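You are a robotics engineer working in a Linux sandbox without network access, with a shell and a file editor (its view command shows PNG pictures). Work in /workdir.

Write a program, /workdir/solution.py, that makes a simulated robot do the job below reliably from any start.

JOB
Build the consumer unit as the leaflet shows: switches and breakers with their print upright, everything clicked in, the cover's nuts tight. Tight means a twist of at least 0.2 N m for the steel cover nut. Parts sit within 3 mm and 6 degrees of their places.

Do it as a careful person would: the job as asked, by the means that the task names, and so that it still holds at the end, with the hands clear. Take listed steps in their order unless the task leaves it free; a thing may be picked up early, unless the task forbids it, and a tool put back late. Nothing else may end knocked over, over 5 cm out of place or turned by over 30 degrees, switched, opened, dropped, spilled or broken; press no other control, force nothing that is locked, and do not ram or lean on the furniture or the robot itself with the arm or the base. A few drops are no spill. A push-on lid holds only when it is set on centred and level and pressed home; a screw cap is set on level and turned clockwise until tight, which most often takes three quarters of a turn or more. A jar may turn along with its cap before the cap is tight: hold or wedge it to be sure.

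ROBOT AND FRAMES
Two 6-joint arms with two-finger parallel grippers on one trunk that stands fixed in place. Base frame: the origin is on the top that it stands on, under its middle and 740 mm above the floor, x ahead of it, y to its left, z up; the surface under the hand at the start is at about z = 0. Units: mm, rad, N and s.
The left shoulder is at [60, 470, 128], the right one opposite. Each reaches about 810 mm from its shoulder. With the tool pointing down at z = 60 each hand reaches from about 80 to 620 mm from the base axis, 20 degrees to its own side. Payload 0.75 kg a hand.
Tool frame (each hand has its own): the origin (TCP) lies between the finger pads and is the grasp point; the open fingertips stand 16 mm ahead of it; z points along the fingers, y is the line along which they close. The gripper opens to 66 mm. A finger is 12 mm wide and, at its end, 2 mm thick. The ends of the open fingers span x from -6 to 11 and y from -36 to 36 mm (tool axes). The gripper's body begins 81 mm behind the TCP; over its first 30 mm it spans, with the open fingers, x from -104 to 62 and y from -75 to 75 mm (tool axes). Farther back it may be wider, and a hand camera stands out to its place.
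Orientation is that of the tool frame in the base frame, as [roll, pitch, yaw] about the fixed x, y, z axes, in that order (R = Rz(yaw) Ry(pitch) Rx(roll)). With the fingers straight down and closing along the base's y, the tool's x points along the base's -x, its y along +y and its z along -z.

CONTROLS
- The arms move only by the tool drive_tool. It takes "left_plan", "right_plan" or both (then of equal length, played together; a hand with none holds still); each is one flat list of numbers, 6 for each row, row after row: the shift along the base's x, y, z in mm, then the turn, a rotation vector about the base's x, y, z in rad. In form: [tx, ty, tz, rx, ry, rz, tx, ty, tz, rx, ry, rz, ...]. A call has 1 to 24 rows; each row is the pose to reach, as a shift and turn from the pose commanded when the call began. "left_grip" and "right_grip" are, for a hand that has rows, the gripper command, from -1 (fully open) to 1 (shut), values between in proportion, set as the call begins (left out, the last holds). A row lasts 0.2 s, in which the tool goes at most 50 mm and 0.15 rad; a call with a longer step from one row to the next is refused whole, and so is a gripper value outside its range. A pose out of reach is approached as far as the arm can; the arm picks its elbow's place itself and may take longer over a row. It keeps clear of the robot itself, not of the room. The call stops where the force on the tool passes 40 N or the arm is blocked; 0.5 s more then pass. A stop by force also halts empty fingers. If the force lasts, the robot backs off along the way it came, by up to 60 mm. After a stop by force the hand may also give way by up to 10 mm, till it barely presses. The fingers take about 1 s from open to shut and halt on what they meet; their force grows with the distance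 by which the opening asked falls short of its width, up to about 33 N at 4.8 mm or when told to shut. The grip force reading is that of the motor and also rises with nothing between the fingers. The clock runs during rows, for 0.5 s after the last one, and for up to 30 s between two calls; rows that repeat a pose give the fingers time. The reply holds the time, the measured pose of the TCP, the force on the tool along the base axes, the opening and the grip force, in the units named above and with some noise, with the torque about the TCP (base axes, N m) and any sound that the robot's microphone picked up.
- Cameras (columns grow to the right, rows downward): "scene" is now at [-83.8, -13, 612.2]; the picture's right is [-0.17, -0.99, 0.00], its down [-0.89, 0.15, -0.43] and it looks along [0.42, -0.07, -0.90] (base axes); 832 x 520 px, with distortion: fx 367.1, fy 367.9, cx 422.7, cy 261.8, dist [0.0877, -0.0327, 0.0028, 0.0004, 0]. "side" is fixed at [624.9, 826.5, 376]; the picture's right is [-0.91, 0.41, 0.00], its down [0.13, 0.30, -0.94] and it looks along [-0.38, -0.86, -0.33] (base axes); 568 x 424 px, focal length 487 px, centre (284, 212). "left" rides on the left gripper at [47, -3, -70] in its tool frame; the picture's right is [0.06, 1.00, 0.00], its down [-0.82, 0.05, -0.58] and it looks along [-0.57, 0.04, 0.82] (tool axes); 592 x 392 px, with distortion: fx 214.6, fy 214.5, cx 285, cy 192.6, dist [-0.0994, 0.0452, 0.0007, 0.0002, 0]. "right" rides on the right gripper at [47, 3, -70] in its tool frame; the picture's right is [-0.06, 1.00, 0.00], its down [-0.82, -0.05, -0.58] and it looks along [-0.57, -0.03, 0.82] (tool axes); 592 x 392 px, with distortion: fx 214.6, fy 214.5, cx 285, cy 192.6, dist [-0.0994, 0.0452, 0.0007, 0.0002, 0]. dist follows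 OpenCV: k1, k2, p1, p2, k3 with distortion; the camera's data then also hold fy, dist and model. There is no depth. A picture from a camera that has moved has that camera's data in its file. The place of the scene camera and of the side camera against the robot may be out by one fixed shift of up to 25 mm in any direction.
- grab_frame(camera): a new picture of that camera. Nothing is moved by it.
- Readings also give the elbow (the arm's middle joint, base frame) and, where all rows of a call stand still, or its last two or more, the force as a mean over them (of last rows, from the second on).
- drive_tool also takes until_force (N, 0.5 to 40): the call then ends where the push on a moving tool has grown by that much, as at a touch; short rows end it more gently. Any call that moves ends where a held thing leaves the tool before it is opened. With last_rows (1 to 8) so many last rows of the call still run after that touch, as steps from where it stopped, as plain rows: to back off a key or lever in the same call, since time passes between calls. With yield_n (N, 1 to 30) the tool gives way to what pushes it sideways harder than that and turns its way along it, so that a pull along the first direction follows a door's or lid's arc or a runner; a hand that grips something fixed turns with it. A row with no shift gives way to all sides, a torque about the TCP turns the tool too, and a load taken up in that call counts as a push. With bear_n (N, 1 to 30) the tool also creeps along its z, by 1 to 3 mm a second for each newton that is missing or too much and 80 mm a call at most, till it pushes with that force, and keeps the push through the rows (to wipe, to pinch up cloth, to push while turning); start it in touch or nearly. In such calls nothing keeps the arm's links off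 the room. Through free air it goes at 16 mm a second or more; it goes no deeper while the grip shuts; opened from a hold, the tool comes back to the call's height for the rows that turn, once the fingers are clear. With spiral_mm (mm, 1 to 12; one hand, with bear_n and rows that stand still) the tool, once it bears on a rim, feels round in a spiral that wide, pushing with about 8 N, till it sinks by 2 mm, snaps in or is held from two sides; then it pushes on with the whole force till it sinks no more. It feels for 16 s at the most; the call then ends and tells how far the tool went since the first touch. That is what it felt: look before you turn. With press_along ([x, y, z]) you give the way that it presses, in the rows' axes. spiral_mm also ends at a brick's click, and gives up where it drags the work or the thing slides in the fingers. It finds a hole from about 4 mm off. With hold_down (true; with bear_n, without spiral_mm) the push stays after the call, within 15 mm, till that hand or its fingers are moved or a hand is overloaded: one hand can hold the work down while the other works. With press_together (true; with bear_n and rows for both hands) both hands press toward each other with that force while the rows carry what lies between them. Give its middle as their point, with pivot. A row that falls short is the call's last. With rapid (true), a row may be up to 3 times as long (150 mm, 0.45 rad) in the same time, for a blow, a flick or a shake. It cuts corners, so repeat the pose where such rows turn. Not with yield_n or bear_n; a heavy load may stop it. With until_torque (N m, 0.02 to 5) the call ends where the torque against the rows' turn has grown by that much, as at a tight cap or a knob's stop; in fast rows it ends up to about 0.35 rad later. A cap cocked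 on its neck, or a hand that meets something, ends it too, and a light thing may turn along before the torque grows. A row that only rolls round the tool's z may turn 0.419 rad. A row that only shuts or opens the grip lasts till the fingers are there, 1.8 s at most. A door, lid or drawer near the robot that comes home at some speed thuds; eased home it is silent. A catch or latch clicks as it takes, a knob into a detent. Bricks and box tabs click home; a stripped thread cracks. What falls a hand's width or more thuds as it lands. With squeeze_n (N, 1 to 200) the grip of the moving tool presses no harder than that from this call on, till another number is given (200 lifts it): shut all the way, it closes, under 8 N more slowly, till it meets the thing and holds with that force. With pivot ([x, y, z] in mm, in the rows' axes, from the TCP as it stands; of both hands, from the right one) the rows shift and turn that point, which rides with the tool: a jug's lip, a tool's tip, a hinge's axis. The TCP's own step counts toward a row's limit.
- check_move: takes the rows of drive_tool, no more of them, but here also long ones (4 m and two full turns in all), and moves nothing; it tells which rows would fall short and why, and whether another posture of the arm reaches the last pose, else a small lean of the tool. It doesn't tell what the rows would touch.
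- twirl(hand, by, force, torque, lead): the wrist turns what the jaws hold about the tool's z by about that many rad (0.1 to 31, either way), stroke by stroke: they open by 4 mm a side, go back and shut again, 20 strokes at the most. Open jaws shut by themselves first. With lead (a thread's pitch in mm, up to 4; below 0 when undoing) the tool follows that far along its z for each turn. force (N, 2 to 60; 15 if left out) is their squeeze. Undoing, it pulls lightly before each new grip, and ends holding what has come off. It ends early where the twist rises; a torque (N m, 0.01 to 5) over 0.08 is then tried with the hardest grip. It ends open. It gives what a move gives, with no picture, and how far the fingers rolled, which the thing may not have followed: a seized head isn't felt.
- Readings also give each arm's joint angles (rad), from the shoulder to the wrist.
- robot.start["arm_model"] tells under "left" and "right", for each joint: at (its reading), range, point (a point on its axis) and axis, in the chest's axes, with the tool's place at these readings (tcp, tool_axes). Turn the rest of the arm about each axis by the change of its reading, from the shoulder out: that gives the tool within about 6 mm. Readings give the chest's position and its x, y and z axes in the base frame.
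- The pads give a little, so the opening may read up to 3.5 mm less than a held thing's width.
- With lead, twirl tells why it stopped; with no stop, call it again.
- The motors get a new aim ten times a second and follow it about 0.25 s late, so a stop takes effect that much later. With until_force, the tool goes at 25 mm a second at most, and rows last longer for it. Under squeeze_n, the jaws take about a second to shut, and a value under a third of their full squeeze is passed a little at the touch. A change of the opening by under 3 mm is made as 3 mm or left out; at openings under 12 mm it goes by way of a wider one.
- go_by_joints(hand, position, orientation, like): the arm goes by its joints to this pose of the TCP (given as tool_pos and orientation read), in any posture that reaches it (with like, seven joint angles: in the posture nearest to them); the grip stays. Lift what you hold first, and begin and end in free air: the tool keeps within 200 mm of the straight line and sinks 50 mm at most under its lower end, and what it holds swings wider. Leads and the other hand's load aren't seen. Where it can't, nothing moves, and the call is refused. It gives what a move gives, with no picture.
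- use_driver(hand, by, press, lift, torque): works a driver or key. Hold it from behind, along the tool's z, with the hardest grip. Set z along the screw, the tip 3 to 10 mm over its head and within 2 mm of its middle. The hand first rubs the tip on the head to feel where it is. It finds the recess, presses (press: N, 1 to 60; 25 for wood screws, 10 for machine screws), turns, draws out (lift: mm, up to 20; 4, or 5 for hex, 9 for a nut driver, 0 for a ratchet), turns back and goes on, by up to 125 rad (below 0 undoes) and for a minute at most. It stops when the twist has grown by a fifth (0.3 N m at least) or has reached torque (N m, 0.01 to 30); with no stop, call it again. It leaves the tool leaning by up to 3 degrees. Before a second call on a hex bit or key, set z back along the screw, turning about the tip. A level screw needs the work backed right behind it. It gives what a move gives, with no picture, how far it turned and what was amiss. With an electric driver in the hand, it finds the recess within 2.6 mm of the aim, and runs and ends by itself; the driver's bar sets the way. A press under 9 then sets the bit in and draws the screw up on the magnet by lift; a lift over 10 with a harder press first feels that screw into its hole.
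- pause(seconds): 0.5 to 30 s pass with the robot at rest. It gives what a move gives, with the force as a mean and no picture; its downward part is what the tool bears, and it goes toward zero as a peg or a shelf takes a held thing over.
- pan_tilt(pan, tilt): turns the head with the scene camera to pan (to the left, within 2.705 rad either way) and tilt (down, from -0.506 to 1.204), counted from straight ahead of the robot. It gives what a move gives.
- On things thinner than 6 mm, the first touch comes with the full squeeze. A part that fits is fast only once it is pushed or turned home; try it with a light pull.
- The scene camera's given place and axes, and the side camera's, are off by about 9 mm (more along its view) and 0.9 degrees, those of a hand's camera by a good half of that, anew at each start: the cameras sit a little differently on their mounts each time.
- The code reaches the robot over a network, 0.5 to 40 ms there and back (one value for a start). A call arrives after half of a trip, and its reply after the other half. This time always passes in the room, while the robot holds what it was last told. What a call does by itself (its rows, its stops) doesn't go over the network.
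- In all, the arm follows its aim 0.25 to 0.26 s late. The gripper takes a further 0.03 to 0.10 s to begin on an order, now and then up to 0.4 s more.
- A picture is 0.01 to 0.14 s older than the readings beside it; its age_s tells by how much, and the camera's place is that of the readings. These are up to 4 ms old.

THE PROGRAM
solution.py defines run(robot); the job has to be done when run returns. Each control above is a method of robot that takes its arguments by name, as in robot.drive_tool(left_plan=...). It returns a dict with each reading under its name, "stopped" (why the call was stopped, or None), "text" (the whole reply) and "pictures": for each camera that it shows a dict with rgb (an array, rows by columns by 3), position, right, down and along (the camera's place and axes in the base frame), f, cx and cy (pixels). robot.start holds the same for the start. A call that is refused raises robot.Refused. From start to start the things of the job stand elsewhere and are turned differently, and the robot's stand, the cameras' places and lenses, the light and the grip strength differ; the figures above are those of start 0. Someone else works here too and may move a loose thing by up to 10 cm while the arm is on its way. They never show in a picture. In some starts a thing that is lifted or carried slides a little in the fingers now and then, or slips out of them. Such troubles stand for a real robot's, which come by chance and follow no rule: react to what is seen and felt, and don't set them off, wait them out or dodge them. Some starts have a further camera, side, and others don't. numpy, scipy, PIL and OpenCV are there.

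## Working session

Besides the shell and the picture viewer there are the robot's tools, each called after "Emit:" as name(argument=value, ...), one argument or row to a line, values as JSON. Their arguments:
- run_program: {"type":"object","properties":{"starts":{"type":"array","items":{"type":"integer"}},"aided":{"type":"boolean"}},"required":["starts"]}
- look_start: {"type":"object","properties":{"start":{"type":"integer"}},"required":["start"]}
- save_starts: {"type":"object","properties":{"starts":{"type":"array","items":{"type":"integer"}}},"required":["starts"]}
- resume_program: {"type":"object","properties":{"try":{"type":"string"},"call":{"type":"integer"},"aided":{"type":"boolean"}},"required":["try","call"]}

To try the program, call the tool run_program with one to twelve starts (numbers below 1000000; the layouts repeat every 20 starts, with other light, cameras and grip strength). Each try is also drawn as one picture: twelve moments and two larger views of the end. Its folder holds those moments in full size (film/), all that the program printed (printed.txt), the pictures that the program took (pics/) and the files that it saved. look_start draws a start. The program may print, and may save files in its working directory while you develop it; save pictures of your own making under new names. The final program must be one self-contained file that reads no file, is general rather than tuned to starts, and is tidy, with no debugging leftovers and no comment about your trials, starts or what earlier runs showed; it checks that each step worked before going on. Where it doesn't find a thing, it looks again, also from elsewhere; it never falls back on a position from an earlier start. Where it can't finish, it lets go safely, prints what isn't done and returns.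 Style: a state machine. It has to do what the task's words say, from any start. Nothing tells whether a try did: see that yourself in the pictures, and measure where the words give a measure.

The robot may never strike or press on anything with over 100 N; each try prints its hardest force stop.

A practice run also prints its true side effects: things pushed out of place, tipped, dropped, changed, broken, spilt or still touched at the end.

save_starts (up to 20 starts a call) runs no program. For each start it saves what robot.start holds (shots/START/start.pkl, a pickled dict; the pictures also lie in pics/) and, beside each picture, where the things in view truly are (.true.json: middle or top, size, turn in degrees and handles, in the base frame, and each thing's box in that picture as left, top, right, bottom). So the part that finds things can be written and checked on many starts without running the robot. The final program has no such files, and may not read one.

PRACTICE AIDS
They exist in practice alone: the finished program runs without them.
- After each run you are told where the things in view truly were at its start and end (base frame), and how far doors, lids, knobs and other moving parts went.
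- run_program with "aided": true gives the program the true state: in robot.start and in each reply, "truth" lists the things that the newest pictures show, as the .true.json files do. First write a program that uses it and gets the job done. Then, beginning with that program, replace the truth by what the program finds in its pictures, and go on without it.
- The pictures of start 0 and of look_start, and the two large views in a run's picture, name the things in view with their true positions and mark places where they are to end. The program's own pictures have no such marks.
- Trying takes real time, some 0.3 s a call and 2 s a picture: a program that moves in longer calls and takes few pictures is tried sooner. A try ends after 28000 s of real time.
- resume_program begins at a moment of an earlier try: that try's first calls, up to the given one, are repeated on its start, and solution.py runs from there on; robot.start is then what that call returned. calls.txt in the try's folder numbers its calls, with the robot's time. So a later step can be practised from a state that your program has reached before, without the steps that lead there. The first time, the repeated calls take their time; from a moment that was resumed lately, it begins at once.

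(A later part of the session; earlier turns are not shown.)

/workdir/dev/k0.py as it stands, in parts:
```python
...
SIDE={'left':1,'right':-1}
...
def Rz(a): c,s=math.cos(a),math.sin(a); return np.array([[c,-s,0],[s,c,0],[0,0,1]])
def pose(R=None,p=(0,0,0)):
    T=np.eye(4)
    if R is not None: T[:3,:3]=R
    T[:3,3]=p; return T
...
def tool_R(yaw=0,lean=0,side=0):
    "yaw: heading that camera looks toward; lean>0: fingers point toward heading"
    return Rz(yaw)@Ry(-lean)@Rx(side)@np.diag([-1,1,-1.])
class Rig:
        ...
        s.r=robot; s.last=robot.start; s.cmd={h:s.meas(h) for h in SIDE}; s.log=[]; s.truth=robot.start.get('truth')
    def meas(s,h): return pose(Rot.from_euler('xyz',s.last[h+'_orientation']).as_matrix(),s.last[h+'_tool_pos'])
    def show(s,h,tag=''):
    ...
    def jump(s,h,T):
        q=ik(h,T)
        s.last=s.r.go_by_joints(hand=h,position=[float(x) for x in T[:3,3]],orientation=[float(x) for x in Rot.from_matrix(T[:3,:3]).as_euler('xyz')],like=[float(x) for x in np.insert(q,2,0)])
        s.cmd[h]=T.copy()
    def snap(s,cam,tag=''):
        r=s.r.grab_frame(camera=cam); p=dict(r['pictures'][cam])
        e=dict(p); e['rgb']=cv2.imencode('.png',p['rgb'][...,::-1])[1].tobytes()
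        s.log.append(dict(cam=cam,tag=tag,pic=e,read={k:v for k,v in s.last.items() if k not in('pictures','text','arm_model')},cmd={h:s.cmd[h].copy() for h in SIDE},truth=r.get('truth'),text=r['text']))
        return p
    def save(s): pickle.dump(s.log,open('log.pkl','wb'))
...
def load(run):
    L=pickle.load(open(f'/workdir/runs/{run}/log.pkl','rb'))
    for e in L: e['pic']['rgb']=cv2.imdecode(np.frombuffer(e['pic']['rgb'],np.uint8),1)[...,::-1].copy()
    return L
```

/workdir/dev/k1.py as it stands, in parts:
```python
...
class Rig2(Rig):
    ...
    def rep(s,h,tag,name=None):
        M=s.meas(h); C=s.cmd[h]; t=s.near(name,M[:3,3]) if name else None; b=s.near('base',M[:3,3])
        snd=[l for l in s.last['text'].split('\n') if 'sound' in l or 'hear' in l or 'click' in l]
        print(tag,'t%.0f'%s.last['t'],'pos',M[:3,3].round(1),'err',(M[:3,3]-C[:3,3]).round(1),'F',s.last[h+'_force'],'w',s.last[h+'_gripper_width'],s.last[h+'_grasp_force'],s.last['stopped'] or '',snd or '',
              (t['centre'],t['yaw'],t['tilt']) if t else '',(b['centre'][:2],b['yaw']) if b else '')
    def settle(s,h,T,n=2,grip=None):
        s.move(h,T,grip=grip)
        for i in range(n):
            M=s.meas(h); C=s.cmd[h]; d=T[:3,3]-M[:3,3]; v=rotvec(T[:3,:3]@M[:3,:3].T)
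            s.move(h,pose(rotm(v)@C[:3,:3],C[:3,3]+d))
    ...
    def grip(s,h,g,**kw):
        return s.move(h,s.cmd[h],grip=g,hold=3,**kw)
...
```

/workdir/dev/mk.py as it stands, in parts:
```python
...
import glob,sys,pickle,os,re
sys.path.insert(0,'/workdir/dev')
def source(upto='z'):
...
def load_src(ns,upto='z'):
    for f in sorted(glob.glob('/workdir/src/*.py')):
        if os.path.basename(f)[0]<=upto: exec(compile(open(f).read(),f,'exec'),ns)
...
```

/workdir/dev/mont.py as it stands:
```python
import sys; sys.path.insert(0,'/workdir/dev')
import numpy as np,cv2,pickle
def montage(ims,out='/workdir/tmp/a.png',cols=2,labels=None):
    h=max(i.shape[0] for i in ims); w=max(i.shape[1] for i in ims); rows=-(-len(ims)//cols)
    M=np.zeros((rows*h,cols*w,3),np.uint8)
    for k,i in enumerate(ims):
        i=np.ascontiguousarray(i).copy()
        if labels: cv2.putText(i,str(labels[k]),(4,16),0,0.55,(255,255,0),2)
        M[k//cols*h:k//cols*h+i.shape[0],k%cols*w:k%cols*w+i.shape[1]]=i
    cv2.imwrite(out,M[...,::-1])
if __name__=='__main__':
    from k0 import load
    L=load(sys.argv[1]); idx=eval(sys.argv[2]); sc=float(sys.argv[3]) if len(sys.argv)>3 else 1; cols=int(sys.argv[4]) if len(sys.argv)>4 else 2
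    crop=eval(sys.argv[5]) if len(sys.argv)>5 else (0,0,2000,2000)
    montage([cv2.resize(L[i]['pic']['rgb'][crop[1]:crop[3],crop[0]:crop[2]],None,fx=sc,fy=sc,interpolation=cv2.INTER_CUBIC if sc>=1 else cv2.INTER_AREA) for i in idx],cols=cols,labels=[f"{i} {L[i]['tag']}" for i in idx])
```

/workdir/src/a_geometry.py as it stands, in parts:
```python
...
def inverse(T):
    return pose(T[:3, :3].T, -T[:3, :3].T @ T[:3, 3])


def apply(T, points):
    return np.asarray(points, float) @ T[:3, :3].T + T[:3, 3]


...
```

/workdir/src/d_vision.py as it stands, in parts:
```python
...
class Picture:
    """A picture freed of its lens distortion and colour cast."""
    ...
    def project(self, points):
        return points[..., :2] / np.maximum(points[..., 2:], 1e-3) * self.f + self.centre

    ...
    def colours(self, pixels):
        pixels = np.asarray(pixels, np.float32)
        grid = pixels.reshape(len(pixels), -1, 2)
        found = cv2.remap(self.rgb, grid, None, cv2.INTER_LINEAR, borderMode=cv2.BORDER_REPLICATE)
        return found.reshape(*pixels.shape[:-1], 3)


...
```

```bash
cd /workdir; cut -c1-170 runs/007_start7/printed.txt | sed 's/(\[409.0, 27.0\], -90.0)//' | head -46; echo; cut -c1-170 runs/007_start8/printed.txt | head -9; python3 - <<'E'
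import sys; sys.path.insert(0,'dev')
from k0 import load
for r in ('007_start4','007_start7','007_start8'):
    print(r,[(i,e['cam'][0],e['tag']) for i,e in enumerate(load(r))])
E
```

```text
around t11 pos [206.5  95.4  26.2] err [ 0.6 10.7 -0.2] F [-3.3, 9.9, 12.4] w 66.1 0.1   ([206.0, 94.0, 20.0], 97.0, 0) 
shut t13 pos [213.6  95.3  25.3] err [ 7.7 10.6 -1.1] F [3.0, 4.2, 11.0] w 26.3 32.8   ([212.0, 97.0, 20.0], 95.0, 0) 
lift t14 pos [208.8  90.9 118.5] err [  2.9   6.2 -17.9] F [1.9, -1.0, -3.8] w 26.3 32.6   ([205.0, 92.0, 113.0], 94.0, 2) 
 servo t17 pos [357.7 133.9  69.5] err [-1.3 -0.1 -3.5] F [0.5, -0.7, 3.1] w 26.3 33.2   ([356.0, 134.0, 64.0], 94.0, 1) 
 servo t17 pos [354.8 137.7  60.9] err [-2.2  0.7 -7.6] F [1.1, -3.4, 1.4] w 26.3 33.0   ([353.0, 138.0, 56.0], 94.0, 1) 
 servo t18 pos [356.5 135.9  48.2] err [-1.5 -0.1 -3.8] F [0.1, -0.5, 2.9] w 26.3 33.0   ([355.0, 136.0, 43.0], 95.0, 1) 
 servo t19 pos [355.2 137.3  44.3] err [-1.8  0.3 -4.2] F [0.9, -0.6, 2.9] w 26.3 32.7   ([353.0, 138.0, 39.0], 95.0, 1) 
 servo t20 pos [354.5 138.1  42.2] err [-3.5  2.1 -6.8] F [-4.9, 4.9, 0.3] w 26.3 33.1   ([353.0, 139.0, 37.0], 95.0, 1) 
 servo t20 pos [355.  137.7  44. ] err [-4.   3.7 -7.5] F [-5.0, 6.0, -1.0] w 26.3 33.1   ([353.0, 138.0, 39.0], 95.0, 1) 
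 press t21 pos [355.4 137.3  42.1] err [-3.6  3.3 -6.4] F [-6.0, 5.3, 0.3] w 26.3 33.4   ([353.0, 138.0, 37.0], 95.0, 1) 
 press t22 pos [356.9 135.8  42. ] err [-2.1  1.8 -3.5] F [-0.1, -0.6, 3.3] w 26.3 33.1   ([355.0, 136.0, 37.0], 95.0, 1) 
 press t23 pos [356.3 136.1  39.3] err [-2.7  2.1 -3.2] F [0.3, -1.1, 3.1] w 26.3 33.0   ([355.0, 137.0, 34.0], 95.0, 1) 
 press t23 pos [356.6 135.8  36. ] err [-2.4  1.8 -3.5] F [-0.5, -0.9, 4.7] w 26.3 33.0   ([355.0, 136.0, 31.0], 95.0, 1) 
 press t24 pos [356.6 135.8  36. ] err [-2.4  1.8 -0.5] F [-0.7, 0.5, 7.9] w 26.3 33.0   ([355.0, 136.0, 31.0], 95.0, 1) 
 press t25 pos [357.  135.4  36. ] err [-2.   1.4  2.5] F [-3.2, 4.9, 11.4] w 26.3 33.0   ([355.0, 136.0, 31.0], 95.0, 1) 
 press t26 pos [357.8 134.4  36. ] err [-1.2  0.4  5.5] F [-2.5, 3.3, 15.0] w 26.3 33.0   ([356.0, 135.0, 31.0], 95.0, 1) 
 press t26 pos [358.7 133.4  35.7] err [-0.3 -0.6  8.2] F [-3.7, 3.8, 17.6] w 26.3 33.1   ([357.0, 134.0, 31.0], 95.0, 1) 
 press t27 pos [359.6 132.8  36. ] err [ 0.6 -1.2 11.5] F [-2.9, 2.9, 21.4] w 26.3 33.2   ([358.0, 134.0, 31.0], 95.0, 1) 
 press t28 pos [359.8 132.9  35.1] err [ 0.8 -1.1 13.6] F [-3.1, 3.9, 24.9] w 26.3 33.3   ([358.0, 134.0, 30.0], 95.0, 2) 
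 press t29 pos [359.8 132.9  35.1] err [ 0.8 -1.1 16.6] F [-3.4, 3.8, 27.3] w 26.3 33.0   ([358.0, 134.0, 30.0], 95.0, 2) 
 press t29 pos [359.8 132.9  35.1] err [ 0.8 -1.1 19.6] F [-4.3, 4.2, 31.8] w 26.3 33.0   ([358.0, 134.0, 30.0], 95.0, 2) 
 press t30 pos [359.8 132.9  35. ] err [ 0.8 -1.1 22.5] F [-7.2, 7.2, 37.6] w 26.3 33.5   ([358.0, 134.0, 30.0], 95.0, 2) 
 press t31 pos [359.8 132.9  35.1] err [0. 0. 0.] F [1.7, -1.6, 2.9] w 26.3 33.2 stopped in row 1 (left hand): the force on the tool passed its limit at 48 N (the reading
hest axes: [[1.0, -0.0001, 0.0001], [0.0001, 1.0, 0.0], [-0.0001, 0.0, 1.0]]
head pan, tilt: [0.0, 1.0]
stops so far: 1, the hardest at 48 N
stopped in row 1 (left hand): the force on the tool passed its limit at 48 N (the readings are from after the stop); the commanded pose is now the measured one
relax t32 pos [359.8 132.9  35.2] err [0.  0.  0.1] F [1.2, -1.2, 2.4] w 26.3 33.0   ([358.0, 134.0, 30.0], 95.0, 2) 
pull t32 pos [358.5 134.7  35.4] err [-1.3  1.8 -4.7] F [-1.8, 0.9, -1.9] w 26.3 33.2   ([357.0, 135.0, 30.0], 95.0, 1) 
pull t33 pos [357.5 136.3  35.8] err [-2.3  3.4 -9.3] F [0.0, -1.0, -4.7] w 26.3 32.5   ([356.0, 137.0, 31.0], 95.0, 1) 
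pull t34 pos [358.  135.7  40.7] err [-1.8  2.8 -9.4] F [0.5, 0.4, -5.2] w 26.3 33.0   ([356.0, 136.0, 36.0], 94.0, 1) 
open t36 pos [353.3 132.4  41.4] err [-4.7 -3.3  0.7] F [-1.8, 1.1, 1.0] w 49.0 0.1   ([356.0, 134.0, 26.0], 85.0, 0) 
up t38 pos [356.  134.4 122.3] err [-2.  -1.3 -8.4] F [-0.3, -0.9, -4.4] w 49.3 0.1   ([356.0, 134.0, 26.0], 85.0, 0) 
around t45 pos [269.6 -65.2  28.1] err [-1.7 -4.2  6.3] F [-3.1, -5.9, 17.9] w 43.4 2.1   ([270.0, -64.0, 16.0], -90.0, 0) 
shut t47 pos [263.4 -61.   27.8] err [-7.9  0.   6. ] F [-4.5, -4.1, 16.9] w 10.9 33.2   ([266.0, -64.0, 16.0], -88.0, 1) 
lift t48 pos [268.6 -63.7 111.4] err [ -2.7  -2.7 -20.4] F [-0.2, 0.8, -4.8] w 10.9 33.2   ([272.0, -66.0, 99.0], -89.0, 2) 
 servo t50 pos [355.9  10.   74.2] err [ 0.9 -5.  -4.8] F [1.3, 1.5, 1.9] w 10.9 33.0   ([358.0, 9.0, 62.0], -90.0, 2) 
 servo t51 pos [354.8   9.6  64.3] err [ 2.8 -5.4 -8.7] F [3.1, 3.9, 2.2] w 10.9 33.0   ([357.0, 8.0, 53.0], -90.0, 2) 
 servo t52 pos [351.1  11.3  48.2] err [ 1.1 -4.7 -7.8] F [1.9, 2.6, 1.9] w 10.9 33.1   ([354.0, 9.0, 36.0], -89.0, 2) 
 servo t53 pos [350.4  10.7  45.7] err [ -0.6  -5.3 -10.3] F [-8.1, -14.9, -0.8] w 10.9 32.8   ([353.0, 9.0, 34.0], -90.0, 2) 
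 servo t53 pos [351.   11.7  47.3] err [ -2.   -4.3 -10.7] F [-8.0, -13.3, -1.4] w 10.9 33.1   ([353.0, 10.0, 36.0], -90.0, 2) 
 servo t54 pos [351.1  11.8  47.2] err [ -3.9  -3.2 -10.8] F [-7.8, -11.3, -1.6] w 10.9 33.1   ([353.0, 10.0, 36.0], -90.0, 2) 
 press t55 pos [351.   11.4  44.1] err [ -4.   -3.6 -10.9] F [-7.9, -13.4, -1.3] w 10.9 33.5   ([353.0, 10.0, 32.0], -90.0, 2) 
 press t56 pos [352.1  13.3  43.3] err [-2.9 -1.7 -8.7] F [2.0, 2.6, 0.9] w 10.9 32.6   ([354.0, 11.0, 32.0], -90.0, 2) 
 press t56 pos [351.9  13.2  40.3] err [-3.1 -1.8 -8.7] F [2.7, 4.9, 2.4] w 10.9 32.9   ([354.0, 11.0, 29.0], -90.0, 2) 
 press t57 pos [352.5  14.1  40. ] err [-2.5 -0.9 -6. ] F [-0.7, -0.9, 4.6] w 10.9 32.7   ([355.0, 12.0, 28.0], -90.0, 2) 

around t10 pos [ 346.  -446.6   78. ] err [-2.3 -2.3  3.1] F [-4.5, -3.5, 18.8] w 42.8 0.0   ([336.0, -395.0, 43.0], 12.0, 0) ([402.0, -28.0], -92.0)
shut t12 pos [ 346.7 -444.8   77.8] err [-1.6 -0.5  2.9] F [-8.5, -1.3, 15.2] w 11.5 32.9   ([336.0, -393.0, 43.0], 12.0, 0) ([402.0, -28.0], -92.0)
lift t13 pos [ 343.  -444.8   78.6] err [-5.3 -0.5 -8.3] F [-1.0, -0.4, -4.9] w 11.5 33.0   ([333.0, -393.0, 44.0], 12.0, 0) ([402.0, -28.0], -92.0)
lift t13 pos [ 341.5 -445.3   87.6] err [ -6.8  -1.  -11.3] F [-0.1, -0.9, -6.3] w 11.5 33.3   ([331.0, -394.0, 52.0], 12.0, 1) ([402.0, -28.0], -92.0)
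lift t14 pos [ 341.5 -445.5   99.3] err [ -6.8  -1.2 -11.6] F [0.3, 0.4, -7.7] w 11.5 33.1   ([331.0, -394.0, 64.0], 12.0, 1) ([402.0, -28.0], -92.0)
lift t15 pos [ 344.8 -445.1  196.3] err [ -3.5  -0.8 -14.6] F [0.2, 1.1, -6.1] w 11.5 32.7   ([335.0, -395.0, 160.0], 11.0, 1) ([402.0, -28.0], -92.0)
pause t18 pos [ 345.1 -445.5  198.2] err [ -3.2  -1.2 -12.7] F [0.3, 1.7, -6.5] w 11.5 33.0   ([335.0, -395.0, 162.0], 11.0, 1) ([402.0, -28.0], -92.0)
over t20 pos [439.9 -84.6 181.2] err [-14.1 -54.8 -17.8] F [-0.2, -1.2, -2.3] w 11.5 32.9   ([393.0, -59.0, 163.0], 77.0, 2) ([402.0, -28.0], -92.0)
 servo t21 pos [442.6 -82.  174.4] err [-20.4 -83.2  -4.6] F [7.9, 6.8, -3.5] w 11.5 32.4   ([392.0, -62.0, 144.0], 77.0, 2) ([402.0, -28.0], -92.0)
007_start4 [(0, 's', ''), (1, 'l', 'above'), (2, 'l', 'above'), (3, 'l', 'around'), (4, 'l', 'shut'), (5, 'l', 'lift'), (6, 'l', 'over'), (7, 's', ''), (8, 'l', 'low'), (9, 'l', 'pressed'), (10, 'l', 'up'), (11, 'l', 'above'), (12, 'l', 'above'), (13, 'l', 'around'), (14, 'l', 'shut'), (15, 'l', 'lift'), (16, 'l', 'over'), (17, 's', ''), (18, 'l', 'low'), (19, 'l', 'pressed'), (20, 'l', 'up'), (21, 's', ''), (22, 's', '')]
007_start7 [(0, 's', ''), (1, 'l', 'above'), (2, 'l', 'around'), (3, 'l', 'shut'), (4, 'l', 'lift'), (5, 'l', 'over'), (6, 's', ''), (7, 'l', 'low'), (8, 'l', 'pressed'), (9, 'l', 'up'), (10, 'r', 'above'), (11, 'r', 'around'), (12, 'r', 'shut'), (13, 'r', 'lift'), (14, 'r', 'over'), (15, 's', ''), (16, 'r', 'low'), (17, 'r', 'pressed'), (18, 'r', 'up'), (19, 's', ''), (20, 's', '')]
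007_start8 [(0, 's', ''), (1, 'r', 'above'), (2, 'r', 'above'), (3, 'r', 'around'), (4, 'r', 'shut'), (5, 'r', 'lift'), (6, 's', ''), (7, 's', ''), (8, 'r', 'over'), (9, 's', ''), (10, 's', ''), (11, 'r', 'low'), (12, 'r', 'down'), (13, 's', ''), (14, 's', ''), (15, 'r', 'up'), (16, 's', ''), (17, 's', '')]
```

```bash
cd /workdir; python3 dev/mont.py 007_start4 "[2,3,4,5,6,8,9,10,12]" 1 3
```

```text
(no output)
```

View /workdir/tmp/a.png

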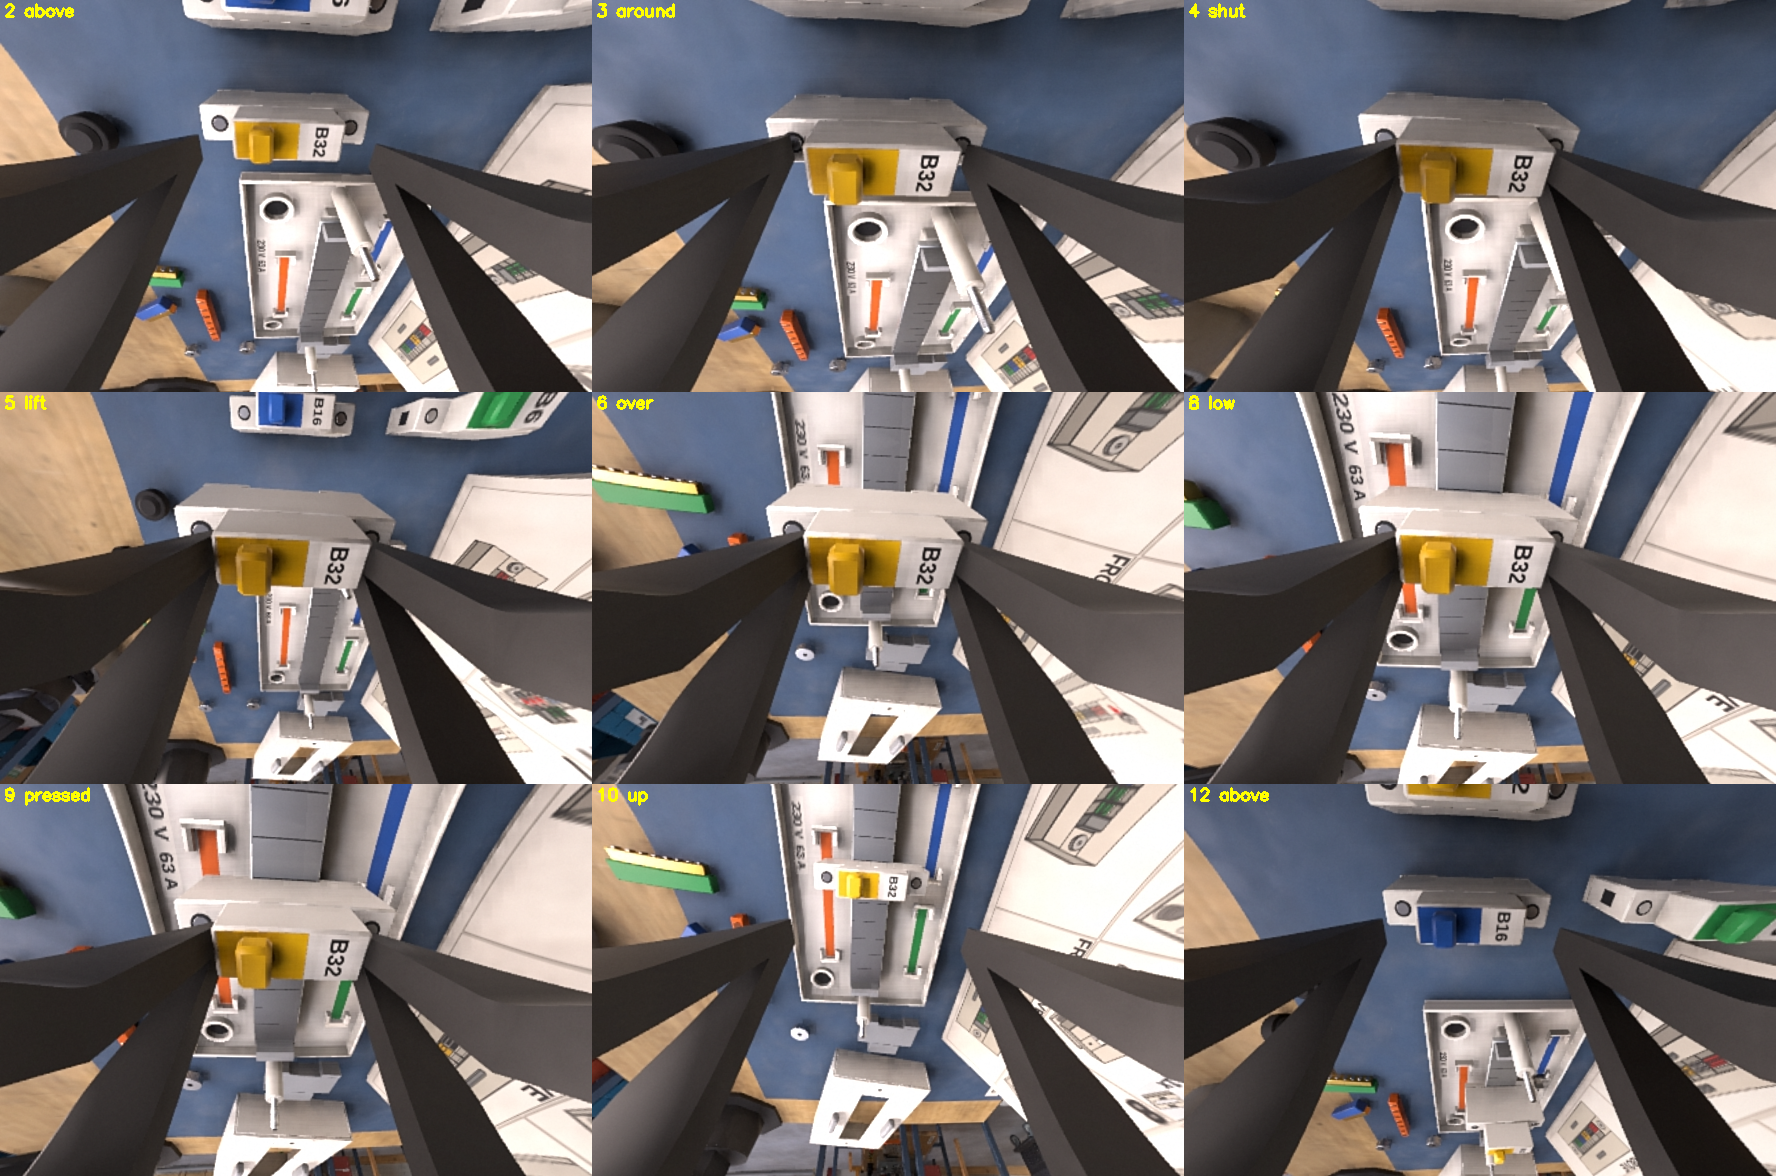

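```bash
cd /workdir
cat dev/k0.py dev/k1.py > solution.py; cat >> solution.py <<'E'
def run(robot):
    import os,sys
    n=int(os.getcwd().split('start')[-1])
    np.set_printoptions(precision=1,suppress=True,linewidth=200)
    g=Rig2(robot); out=sys.stdout; sys.stdout=open('out.txt','w')
    try: exp(robot,g,n)
    finally: g.save(); sys.stdout.close(); sys.stdout=out
def exp(robot,g,n):
    g.jump('left',pose(tool_R(r(-150),r(-10)),[130,200,110])); g.jump('right',pose(tool_R(r(150),r(-10)),[130,-200,110]))
    for h in SIDE:
        for w in (66,54,44,34,24,12,0):
            g.grip(h,1-w/33); g.snap(h,'w%d'%w); print(h,w,g.last[h+'_gripper_width'],g.last[h+'_grasp_force'])
        g.grip(h,-1)
    if n!=1: return
    g.jump('right',pose(tool_R(0),[300,-470,230]))
    h='left'
    cam=np.array(robot.start['pictures']['scene']['position']); print(cam)
    g.last=robot.pan_tilt(pan=0.25,tilt=0.6)
    p=g.snap('scene'); cam=np.array(p['position']); al=np.array(p['along']); rt=np.array(p['right']); dn=np.array(p['down'])
    for roll in (0,90,180,-90,45):
        R=np.array([al,np.cross(rt,al),rt]).T@Rz(r(roll))
        T=pose(R,cam+al*215+rt*55)
        try: g.jump(h,T)
        except Exception as e: print(roll,e); continue
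        g.settle(h,T,1,grip=-1); g.snap('scene','roll%d'%roll); g.rep(h,'roll')
        if roll in (0,180): g.grip(h,1-12/33); g.snap('scene','roll%d w12'%roll); g.grip(h,-1)
E
```

```text
(no output)
```

Emit:
run_program(
  starts=[1,2,3],
  aided=true,
)

```text
start 1: the program ran to its end; ended at 61 s after 61 calls; force stops 0; side effects: none; picture: runs/008_start1/film.png
truly, at the start (base frame, mm): consumer unit base middle [409.0, -60.0, 52.0], turned -91.0 degrees; orange busbar middle [255.0, -33.0, 16.0], turned -35.0 degrees; white front cover middle [328.0, -436.0, 43.0], turned -135.0 degrees; cable grommet middle [578.0, 180.0, 20.0], turned -42.0 degrees; cable grommet middle [242.0, 238.0, 20.0], turned -144.0 degrees; blue neutral bar middle [196.0, 66.0, 13.0], turned 156.0 degrees; green earth bar middle [202.0, -194.0, 15.0], turned -107.0 degrees; red main switch middle [565.0, 261.0, 27.0], turned 90.0 degrees; black trip switch middle [288.0, 385.0, 25.0], turned 89.0 degrees; yellow breaker middle [363.0, 231.0, 46.0], turned -91.0 degrees; yellow breaker middle [362.0, 131.0, 46.0], turned -91.0 degrees; blue breaker middle [365.0, 331.0, 46.0], turned -91.0 degrees; blue breaker middle [362.0, 181.0, 46.0], turned -91.0 degrees; green breaker middle [364.0, 281.0, 46.0], turned -91.0 degrees; green breaker middle [487.0, 184.0, 46.0], turned -91.0 degrees; grey blanking module middle [406.0, -245.0, 42.0], turned -91.0 degrees
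truly, at the end (base frame, mm): consumer unit base middle [409.0, -60.0, 52.0], turned -91.0 degrees; orange busbar middle [255.0, -33.0, 16.0], turned -35.0 degrees; white front cover middle [328.0, -436.0, 43.0], turned -135.0 degrees; cable grommet middle [578.0, 180.0, 20.0], turned -42.0 degrees; cable grommet middle [242.0, 238.0, 20.0], turned -144.0 degrees; blue neutral bar middle [196.0, 66.0, 13.0], turned 156.0 degrees; green earth bar middle [202.0, -194.0, 15.0], turned -107.0 degrees; red main switch middle [565.0, 261.0, 27.0], turned 90.0 degrees; black trip switch middle [288.0, 385.0, 25.0], turned 89.0 degrees; yellow breaker middle [363.0, 231.0, 46.0], turned -91.0 degrees; yellow breaker middle [362.0, 131.0, 46.0], turned -91.0 degrees; blue breaker middle [365.0, 331.0, 46.0], turned -91.0 degrees; blue breaker middle [362.0, 181.0, 46.0], turned -91.0 degrees; green breaker middle [364.0, 281.0, 46.0], turned -91.0 degrees; green breaker middle [487.0, 184.0, 46.0], turned -91.0 degrees; grey blanking module middle [406.0, -245.0, 42.0], turned -91.0 degrees

start 2: the program ran to its end; ended at 30 s after 32 calls; force stops 0; side effects: none; picture: runs/008_start2/film.png
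truly, at the start (base frame, mm): consumer unit base middle [409.0, -53.0, 52.0], turned -91.0 degrees; orange busbar middle [223.0, -138.0, 16.0], turned 169.0 degrees; white front cover middle [400.0, -464.0, 43.0], turned 108.0 degrees; cable grommet middle [290.0, 338.0, 20.0], turned 75.0 degrees; cable grommet middle [615.0, 391.0, 14.0], turned 179.0 degrees; blue neutral bar middle [197.0, 285.0, 12.0], turned -67.0 degrees; green earth bar middle [189.0, 100.0, 12.0], turned -34.0 degrees; red main switch middle [465.0, 380.0, 26.0], turned 89.0 degrees; black trip switch middle [566.0, 231.0, 27.0], turned 8.0 degrees; yellow breaker middle [364.0, 237.0, 46.0], turned -91.0 degrees; yellow breaker middle [363.0, 137.0, 46.0], turned -91.0 degrees; blue breaker middle [366.0, 337.0, 46.0], turned -91.0 degrees; blue breaker middle [363.0, 187.0, 46.0], turned -91.0 degrees; green breaker middle [365.0, 287.0, 46.0], turned -91.0 degrees; green breaker middle [489.0, 190.0, 46.0], turned -91.0 degrees; grey blanking module middle [406.0, -238.0, 42.0], turned -91.0 degrees
truly, at the end (base frame, mm): consumer unit base middle [409.0, -53.0, 52.0], turned -91.0 degrees; orange busbar middle [223.0, -138.0, 16.0], turned 169.0 degrees; white front cover middle [400.0, -464.0, 43.0], turned 108.0 degrees; cable grommet middle [290.0, 338.0, 20.0], turned 75.0 degrees; cable grommet middle [615.0, 391.0, 14.0], turned 179.0 degrees; blue neutral bar middle [197.0, 285.0, 12.0], turned -67.0 degrees; green earth bar middle [189.0, 100.0, 12.0], turned -34.0 degrees; red main switch middle [465.0, 380.0, 26.0], turned 89.0 degrees; black trip switch middle [566.0, 231.0, 27.0], turned 8.0 degrees; yellow breaker middle [364.0, 237.0, 46.0], turned -91.0 degrees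; yellow breaker middle [363.0, 137.0, 46.0], turned -91.0 degrees; blue breaker middle [366.0, 337.0, 46.0], turned -91.0 degrees; blue breaker middle [363.0, 187.0, 46.0], turned -91.0 degrees; green breaker middle [365.0, 287.0, 46.0], turned -91.0 degrees; green breaker middle [489.0, 190.0, 46.0], turned -91.0 degrees; grey blanking module middle [406.0, -238.0, 42.0], turned -91.0 degrees

start 3: the program ran to its end; ended at 30 s after 32 calls; force stops 0; side effects: none; picture: runs/008_start3/film.png
truly, at the start (base frame, mm): consumer unit base middle [419.0, -64.0, 52.0], turned -91.0 degrees; orange busbar middle [215.0, -228.0, 16.0], turned 39.0 degrees; white front cover middle [410.0, -366.0, 43.0], turned 95.0 degrees; cable grommet middle [542.0, 242.0, 20.0], turned 4.0 degrees; cable grommet middle [306.0, 355.0, 20.0], turned 89.0 degrees; blue neutral bar middle [207.0, -30.0, 14.0], turned 30.0 degrees; green earth bar middle [230.0, 73.0, 15.0], turned 166.0 degrees; red main switch middle [205.0, 229.0, 25.0], turned 177.0 degrees; black trip switch middle [240.0, 326.0, 27.0], turned -174.0 degrees; yellow breaker middle [372.0, 227.0, 46.0], turned -91.0 degrees; yellow breaker middle [371.0, 127.0, 46.0], turned -91.0 degrees; blue breaker middle [374.0, 327.0, 46.0], turned -91.0 degrees; blue breaker middle [372.0, 177.0, 46.0], turned -91.0 degrees; green breaker middle [373.0, 277.0, 46.0], turned -91.0 degrees; green breaker middle [497.0, 180.0, 46.0], turned -91.0 degrees; grey blanking module middle [220.0, -108.0, 18.0], turned 175.0 degrees
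truly, at the end (base frame, mm): consumer unit base middle [419.0, -64.0, 52.0], turned -91.0 degrees; orange busbar middle [215.0, -228.0, 16.0], turned 39.0 degrees; white front cover middle [410.0, -366.0, 43.0], turned 95.0 degrees; cable grommet middle [542.0, 242.0, 20.0], turned 4.0 degrees; cable grommet middle [306.0, 355.0, 20.0], turned 89.0 degrees; blue neutral bar middle [207.0, -30.0, 14.0], turned 30.0 degrees; green earth bar middle [230.0, 73.0, 15.0], turned 166.0 degrees; red main switch middle [205.0, 229.0, 25.0], turned 177.0 degrees; black trip switch middle [240.0, 326.0, 27.0], turned -174.0 degrees; yellow breaker middle [372.0, 227.0, 46.0], turned -91.0 degrees; yellow breaker middle [371.0, 127.0, 46.0], turned -91.0 degrees; blue breaker middle [374.0, 327.0, 46.0], turned -91.0 degrees; blue breaker middle [372.0, 177.0, 46.0], turned -91.0 degrees; green breaker middle [373.0, 277.0, 46.0], turned -91.0 degrees; green breaker middle [497.0, 180.0, 46.0], turned -91.0 degrees; grey blanking module middle [220.0, -108.0, 18.0], turned 175.0 degrees
```

```bash
cd /workdir; cat runs/008_start1/out.txt | cut -c1-150; python3 dev/mont.py 008_start1 "[15,16,17,18,19,20]" 1 2
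```

```text
left 66 66.0 0.1
left 54 54.1 0.1
left 44 43.9 0.0
left 34 34.1 0.0
left 24 23.9 0.1
left 12 12.0 0.1
left 0 0.0 25.7
right 66 66.0 0.1
right 54 54.1 0.2
right 44 43.9 0.1
right 34 34.1 0.0
right 24 23.9 0.1
right 12 12.0 0.1
right 0 0.0 25.8
[-73.8 -10.9 620. ]
roll t37 pos [142.4  18.8 542. ] err [  3.9  -9.9 -18.5] F [2.3, 0.4, -3.1] w 66.0 0.1    ([409.0, -60.0], -91.0)
roll t44 pos [140.8  17.1 538.2] err [ -1.4  -6.  -11.8] F [-2.2, 1.5, -1.8] w 66.0 0.1    ([409.0, -60.0], -91.0)
roll t50 pos [142.4  17.3 539.3] err [  0.2  -5.9 -13. ] F [-0.5, 0.0, -1.5] w 66.0 0.1    ([409.0, -60.0], -91.0)
roll t57 pos [141.2  17.  537.6] err [  0.9  -5.9 -13.2] F [-0.2, 1.2, -3.5] w 66.0 0.0    ([409.0, -60.0], -91.0)
roll t61 pos [141.7  17.  536.8] err [  0.2  -6.5 -14.3] F [0.2, 1.4, -3.4] w 66.0 0.2    ([409.0, -60.0], -91.0)
```

View /workdir/tmp/a.png

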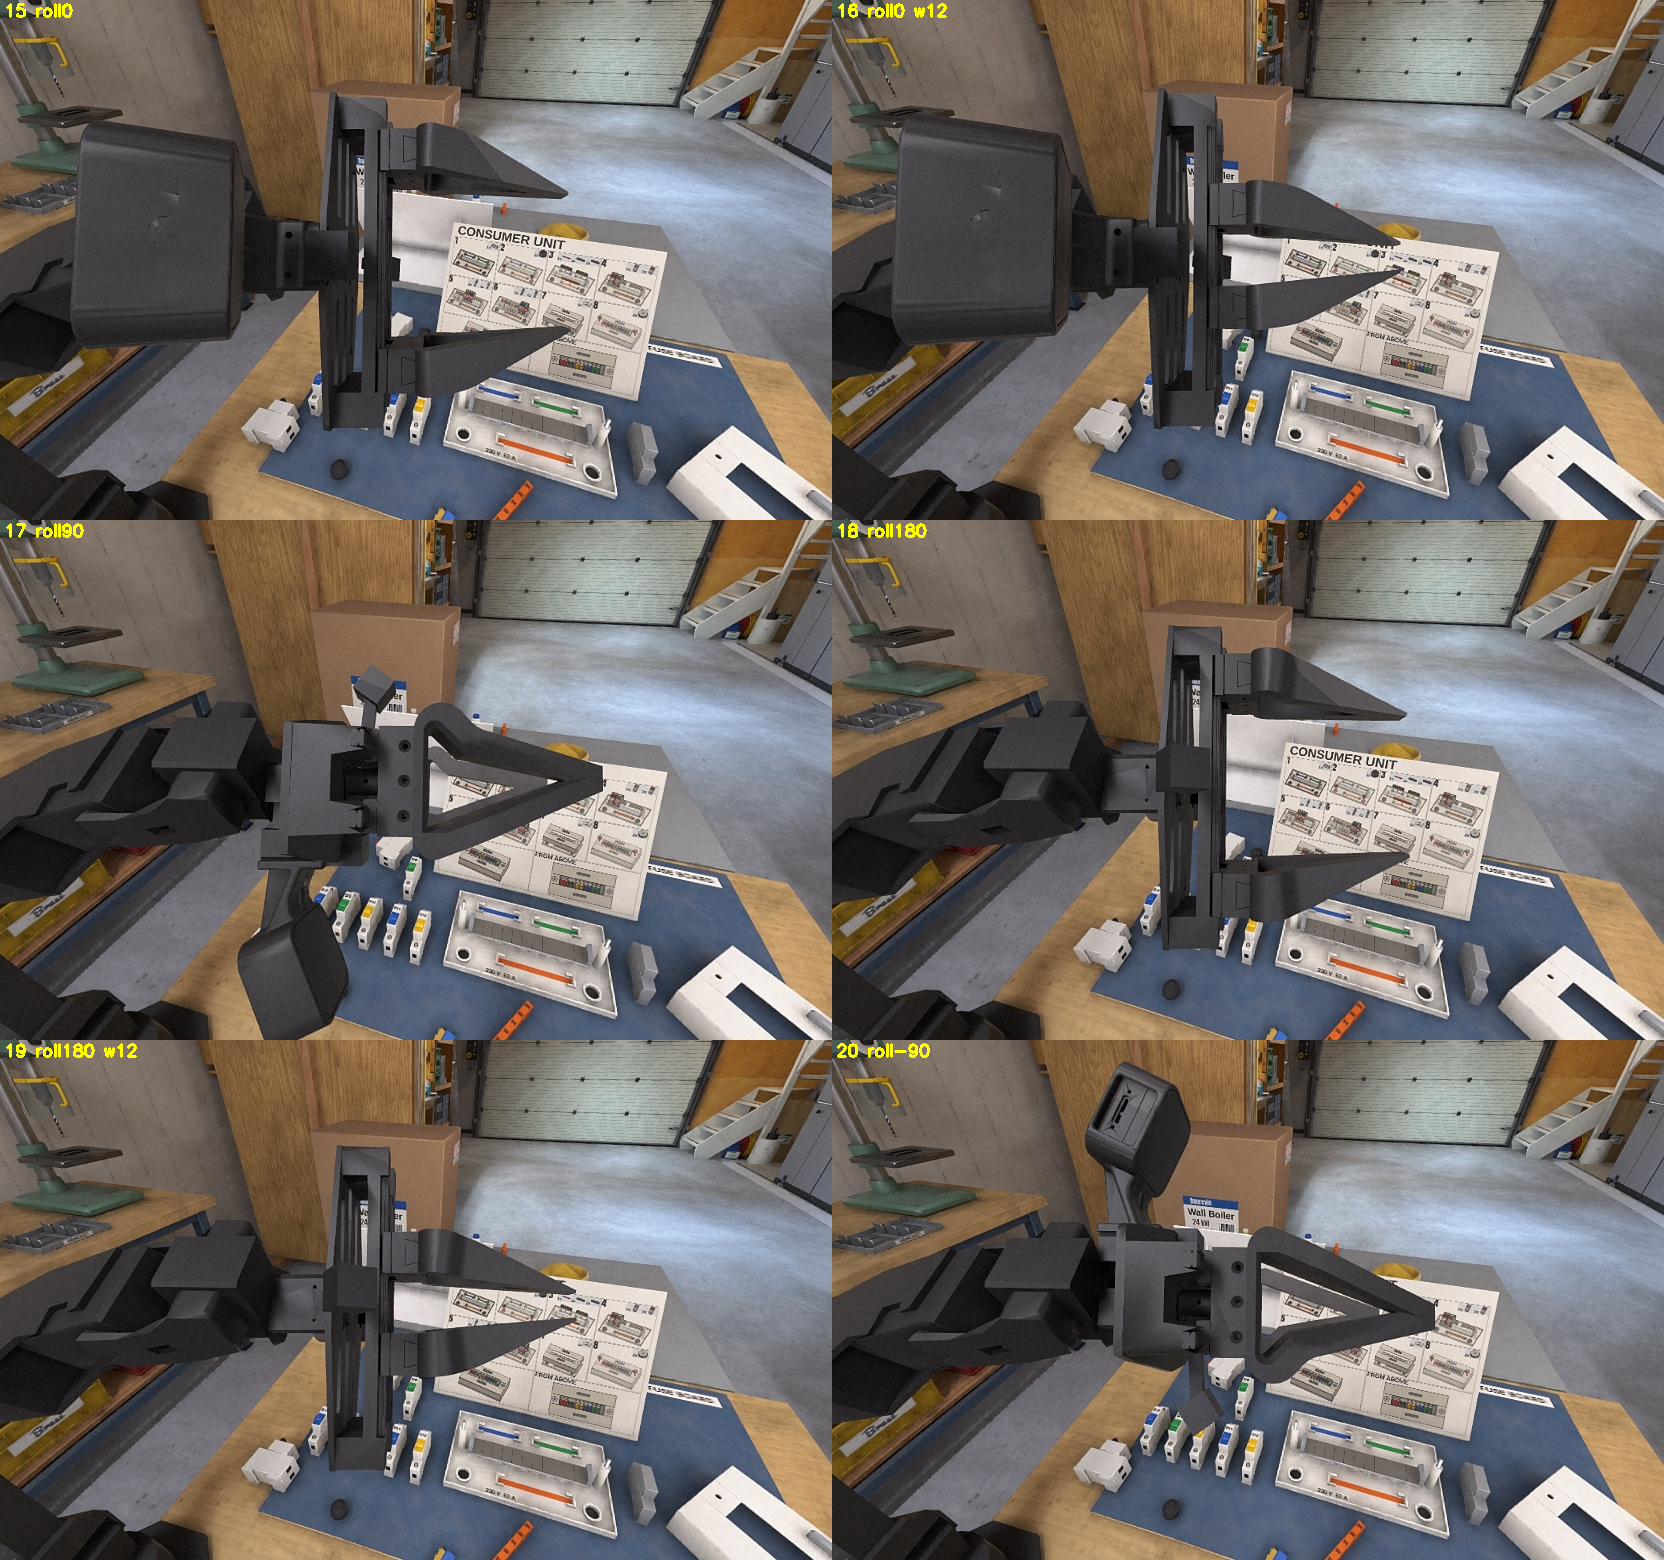

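```bash
cd /workdir; cat > tmp/rect.py <<'E'
import sys; sys.path.insert(0,'/workdir/dev')
import mk; mk.load_src(globals())
from mont import montage
L=mk.load('008_start1')
def tool(e,h): return pose(Rotation.from_euler('xyz',e['read'][h+'_orientation']).as_matrix(),e['read'][h+'_tool_pos'])
def rect(e,plane,off,zr=(-150,30),vr=(-90,90),s=4.5):
    p=Picture(e['pic']); T=inverse(p.given)@tool(e,'left')
    z,v=np.meshgrid(np.arange(*zr,1/s),np.arange(*vr,1/s))
    P=np.stack([np.full_like(z,off),v,z] if plane=='x' else [v,np.full_like(z,off),z],-1)
    im=p.colours(p.project(apply(T,P))); im=np.clip((im/255)**.55*290,0,255).astype(np.uint8)
    for k in range(zr[0],zr[1],10):
        x=int((k-zr[0])*s); im[::3,x]=(255,0,0) if k%50==0 else (0,255,0); cv2.putText(im,str(k),(x-12,im.shape[0]-4),0,.33,(255,255,0))
    for k in range(vr[0],vr[1],10):
        y=int((k-vr[0])*s); im[y,::3]=(255,0,0) if k%50==0 else (0,255,0); cv2.putText(im,str(k),(2,y+4),0,.35,(255,255,0))
    return im
montage([rect(L[18],'x',5),rect(L[19],'x',5),rect(L[17],'y',40 if (inverse(tool(L[17],'left'))@Picture(L[17]['pic']).given)[1,3]>0 else -40,vr=(-110,70)),rect(L[20],'y',0,vr=(-110,70))])
for i in (15,17,18,20): print((inverse(tool(L[i],'left'))@Picture(L[i]['pic']).given)[:3,3].round())
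E
python3 tmp/rect.py
```

```text
[-216.    2.  -58.]
[  4. 217. -59.]
[217.  -3. -60.]
[  -6. -218.  -59.]
```

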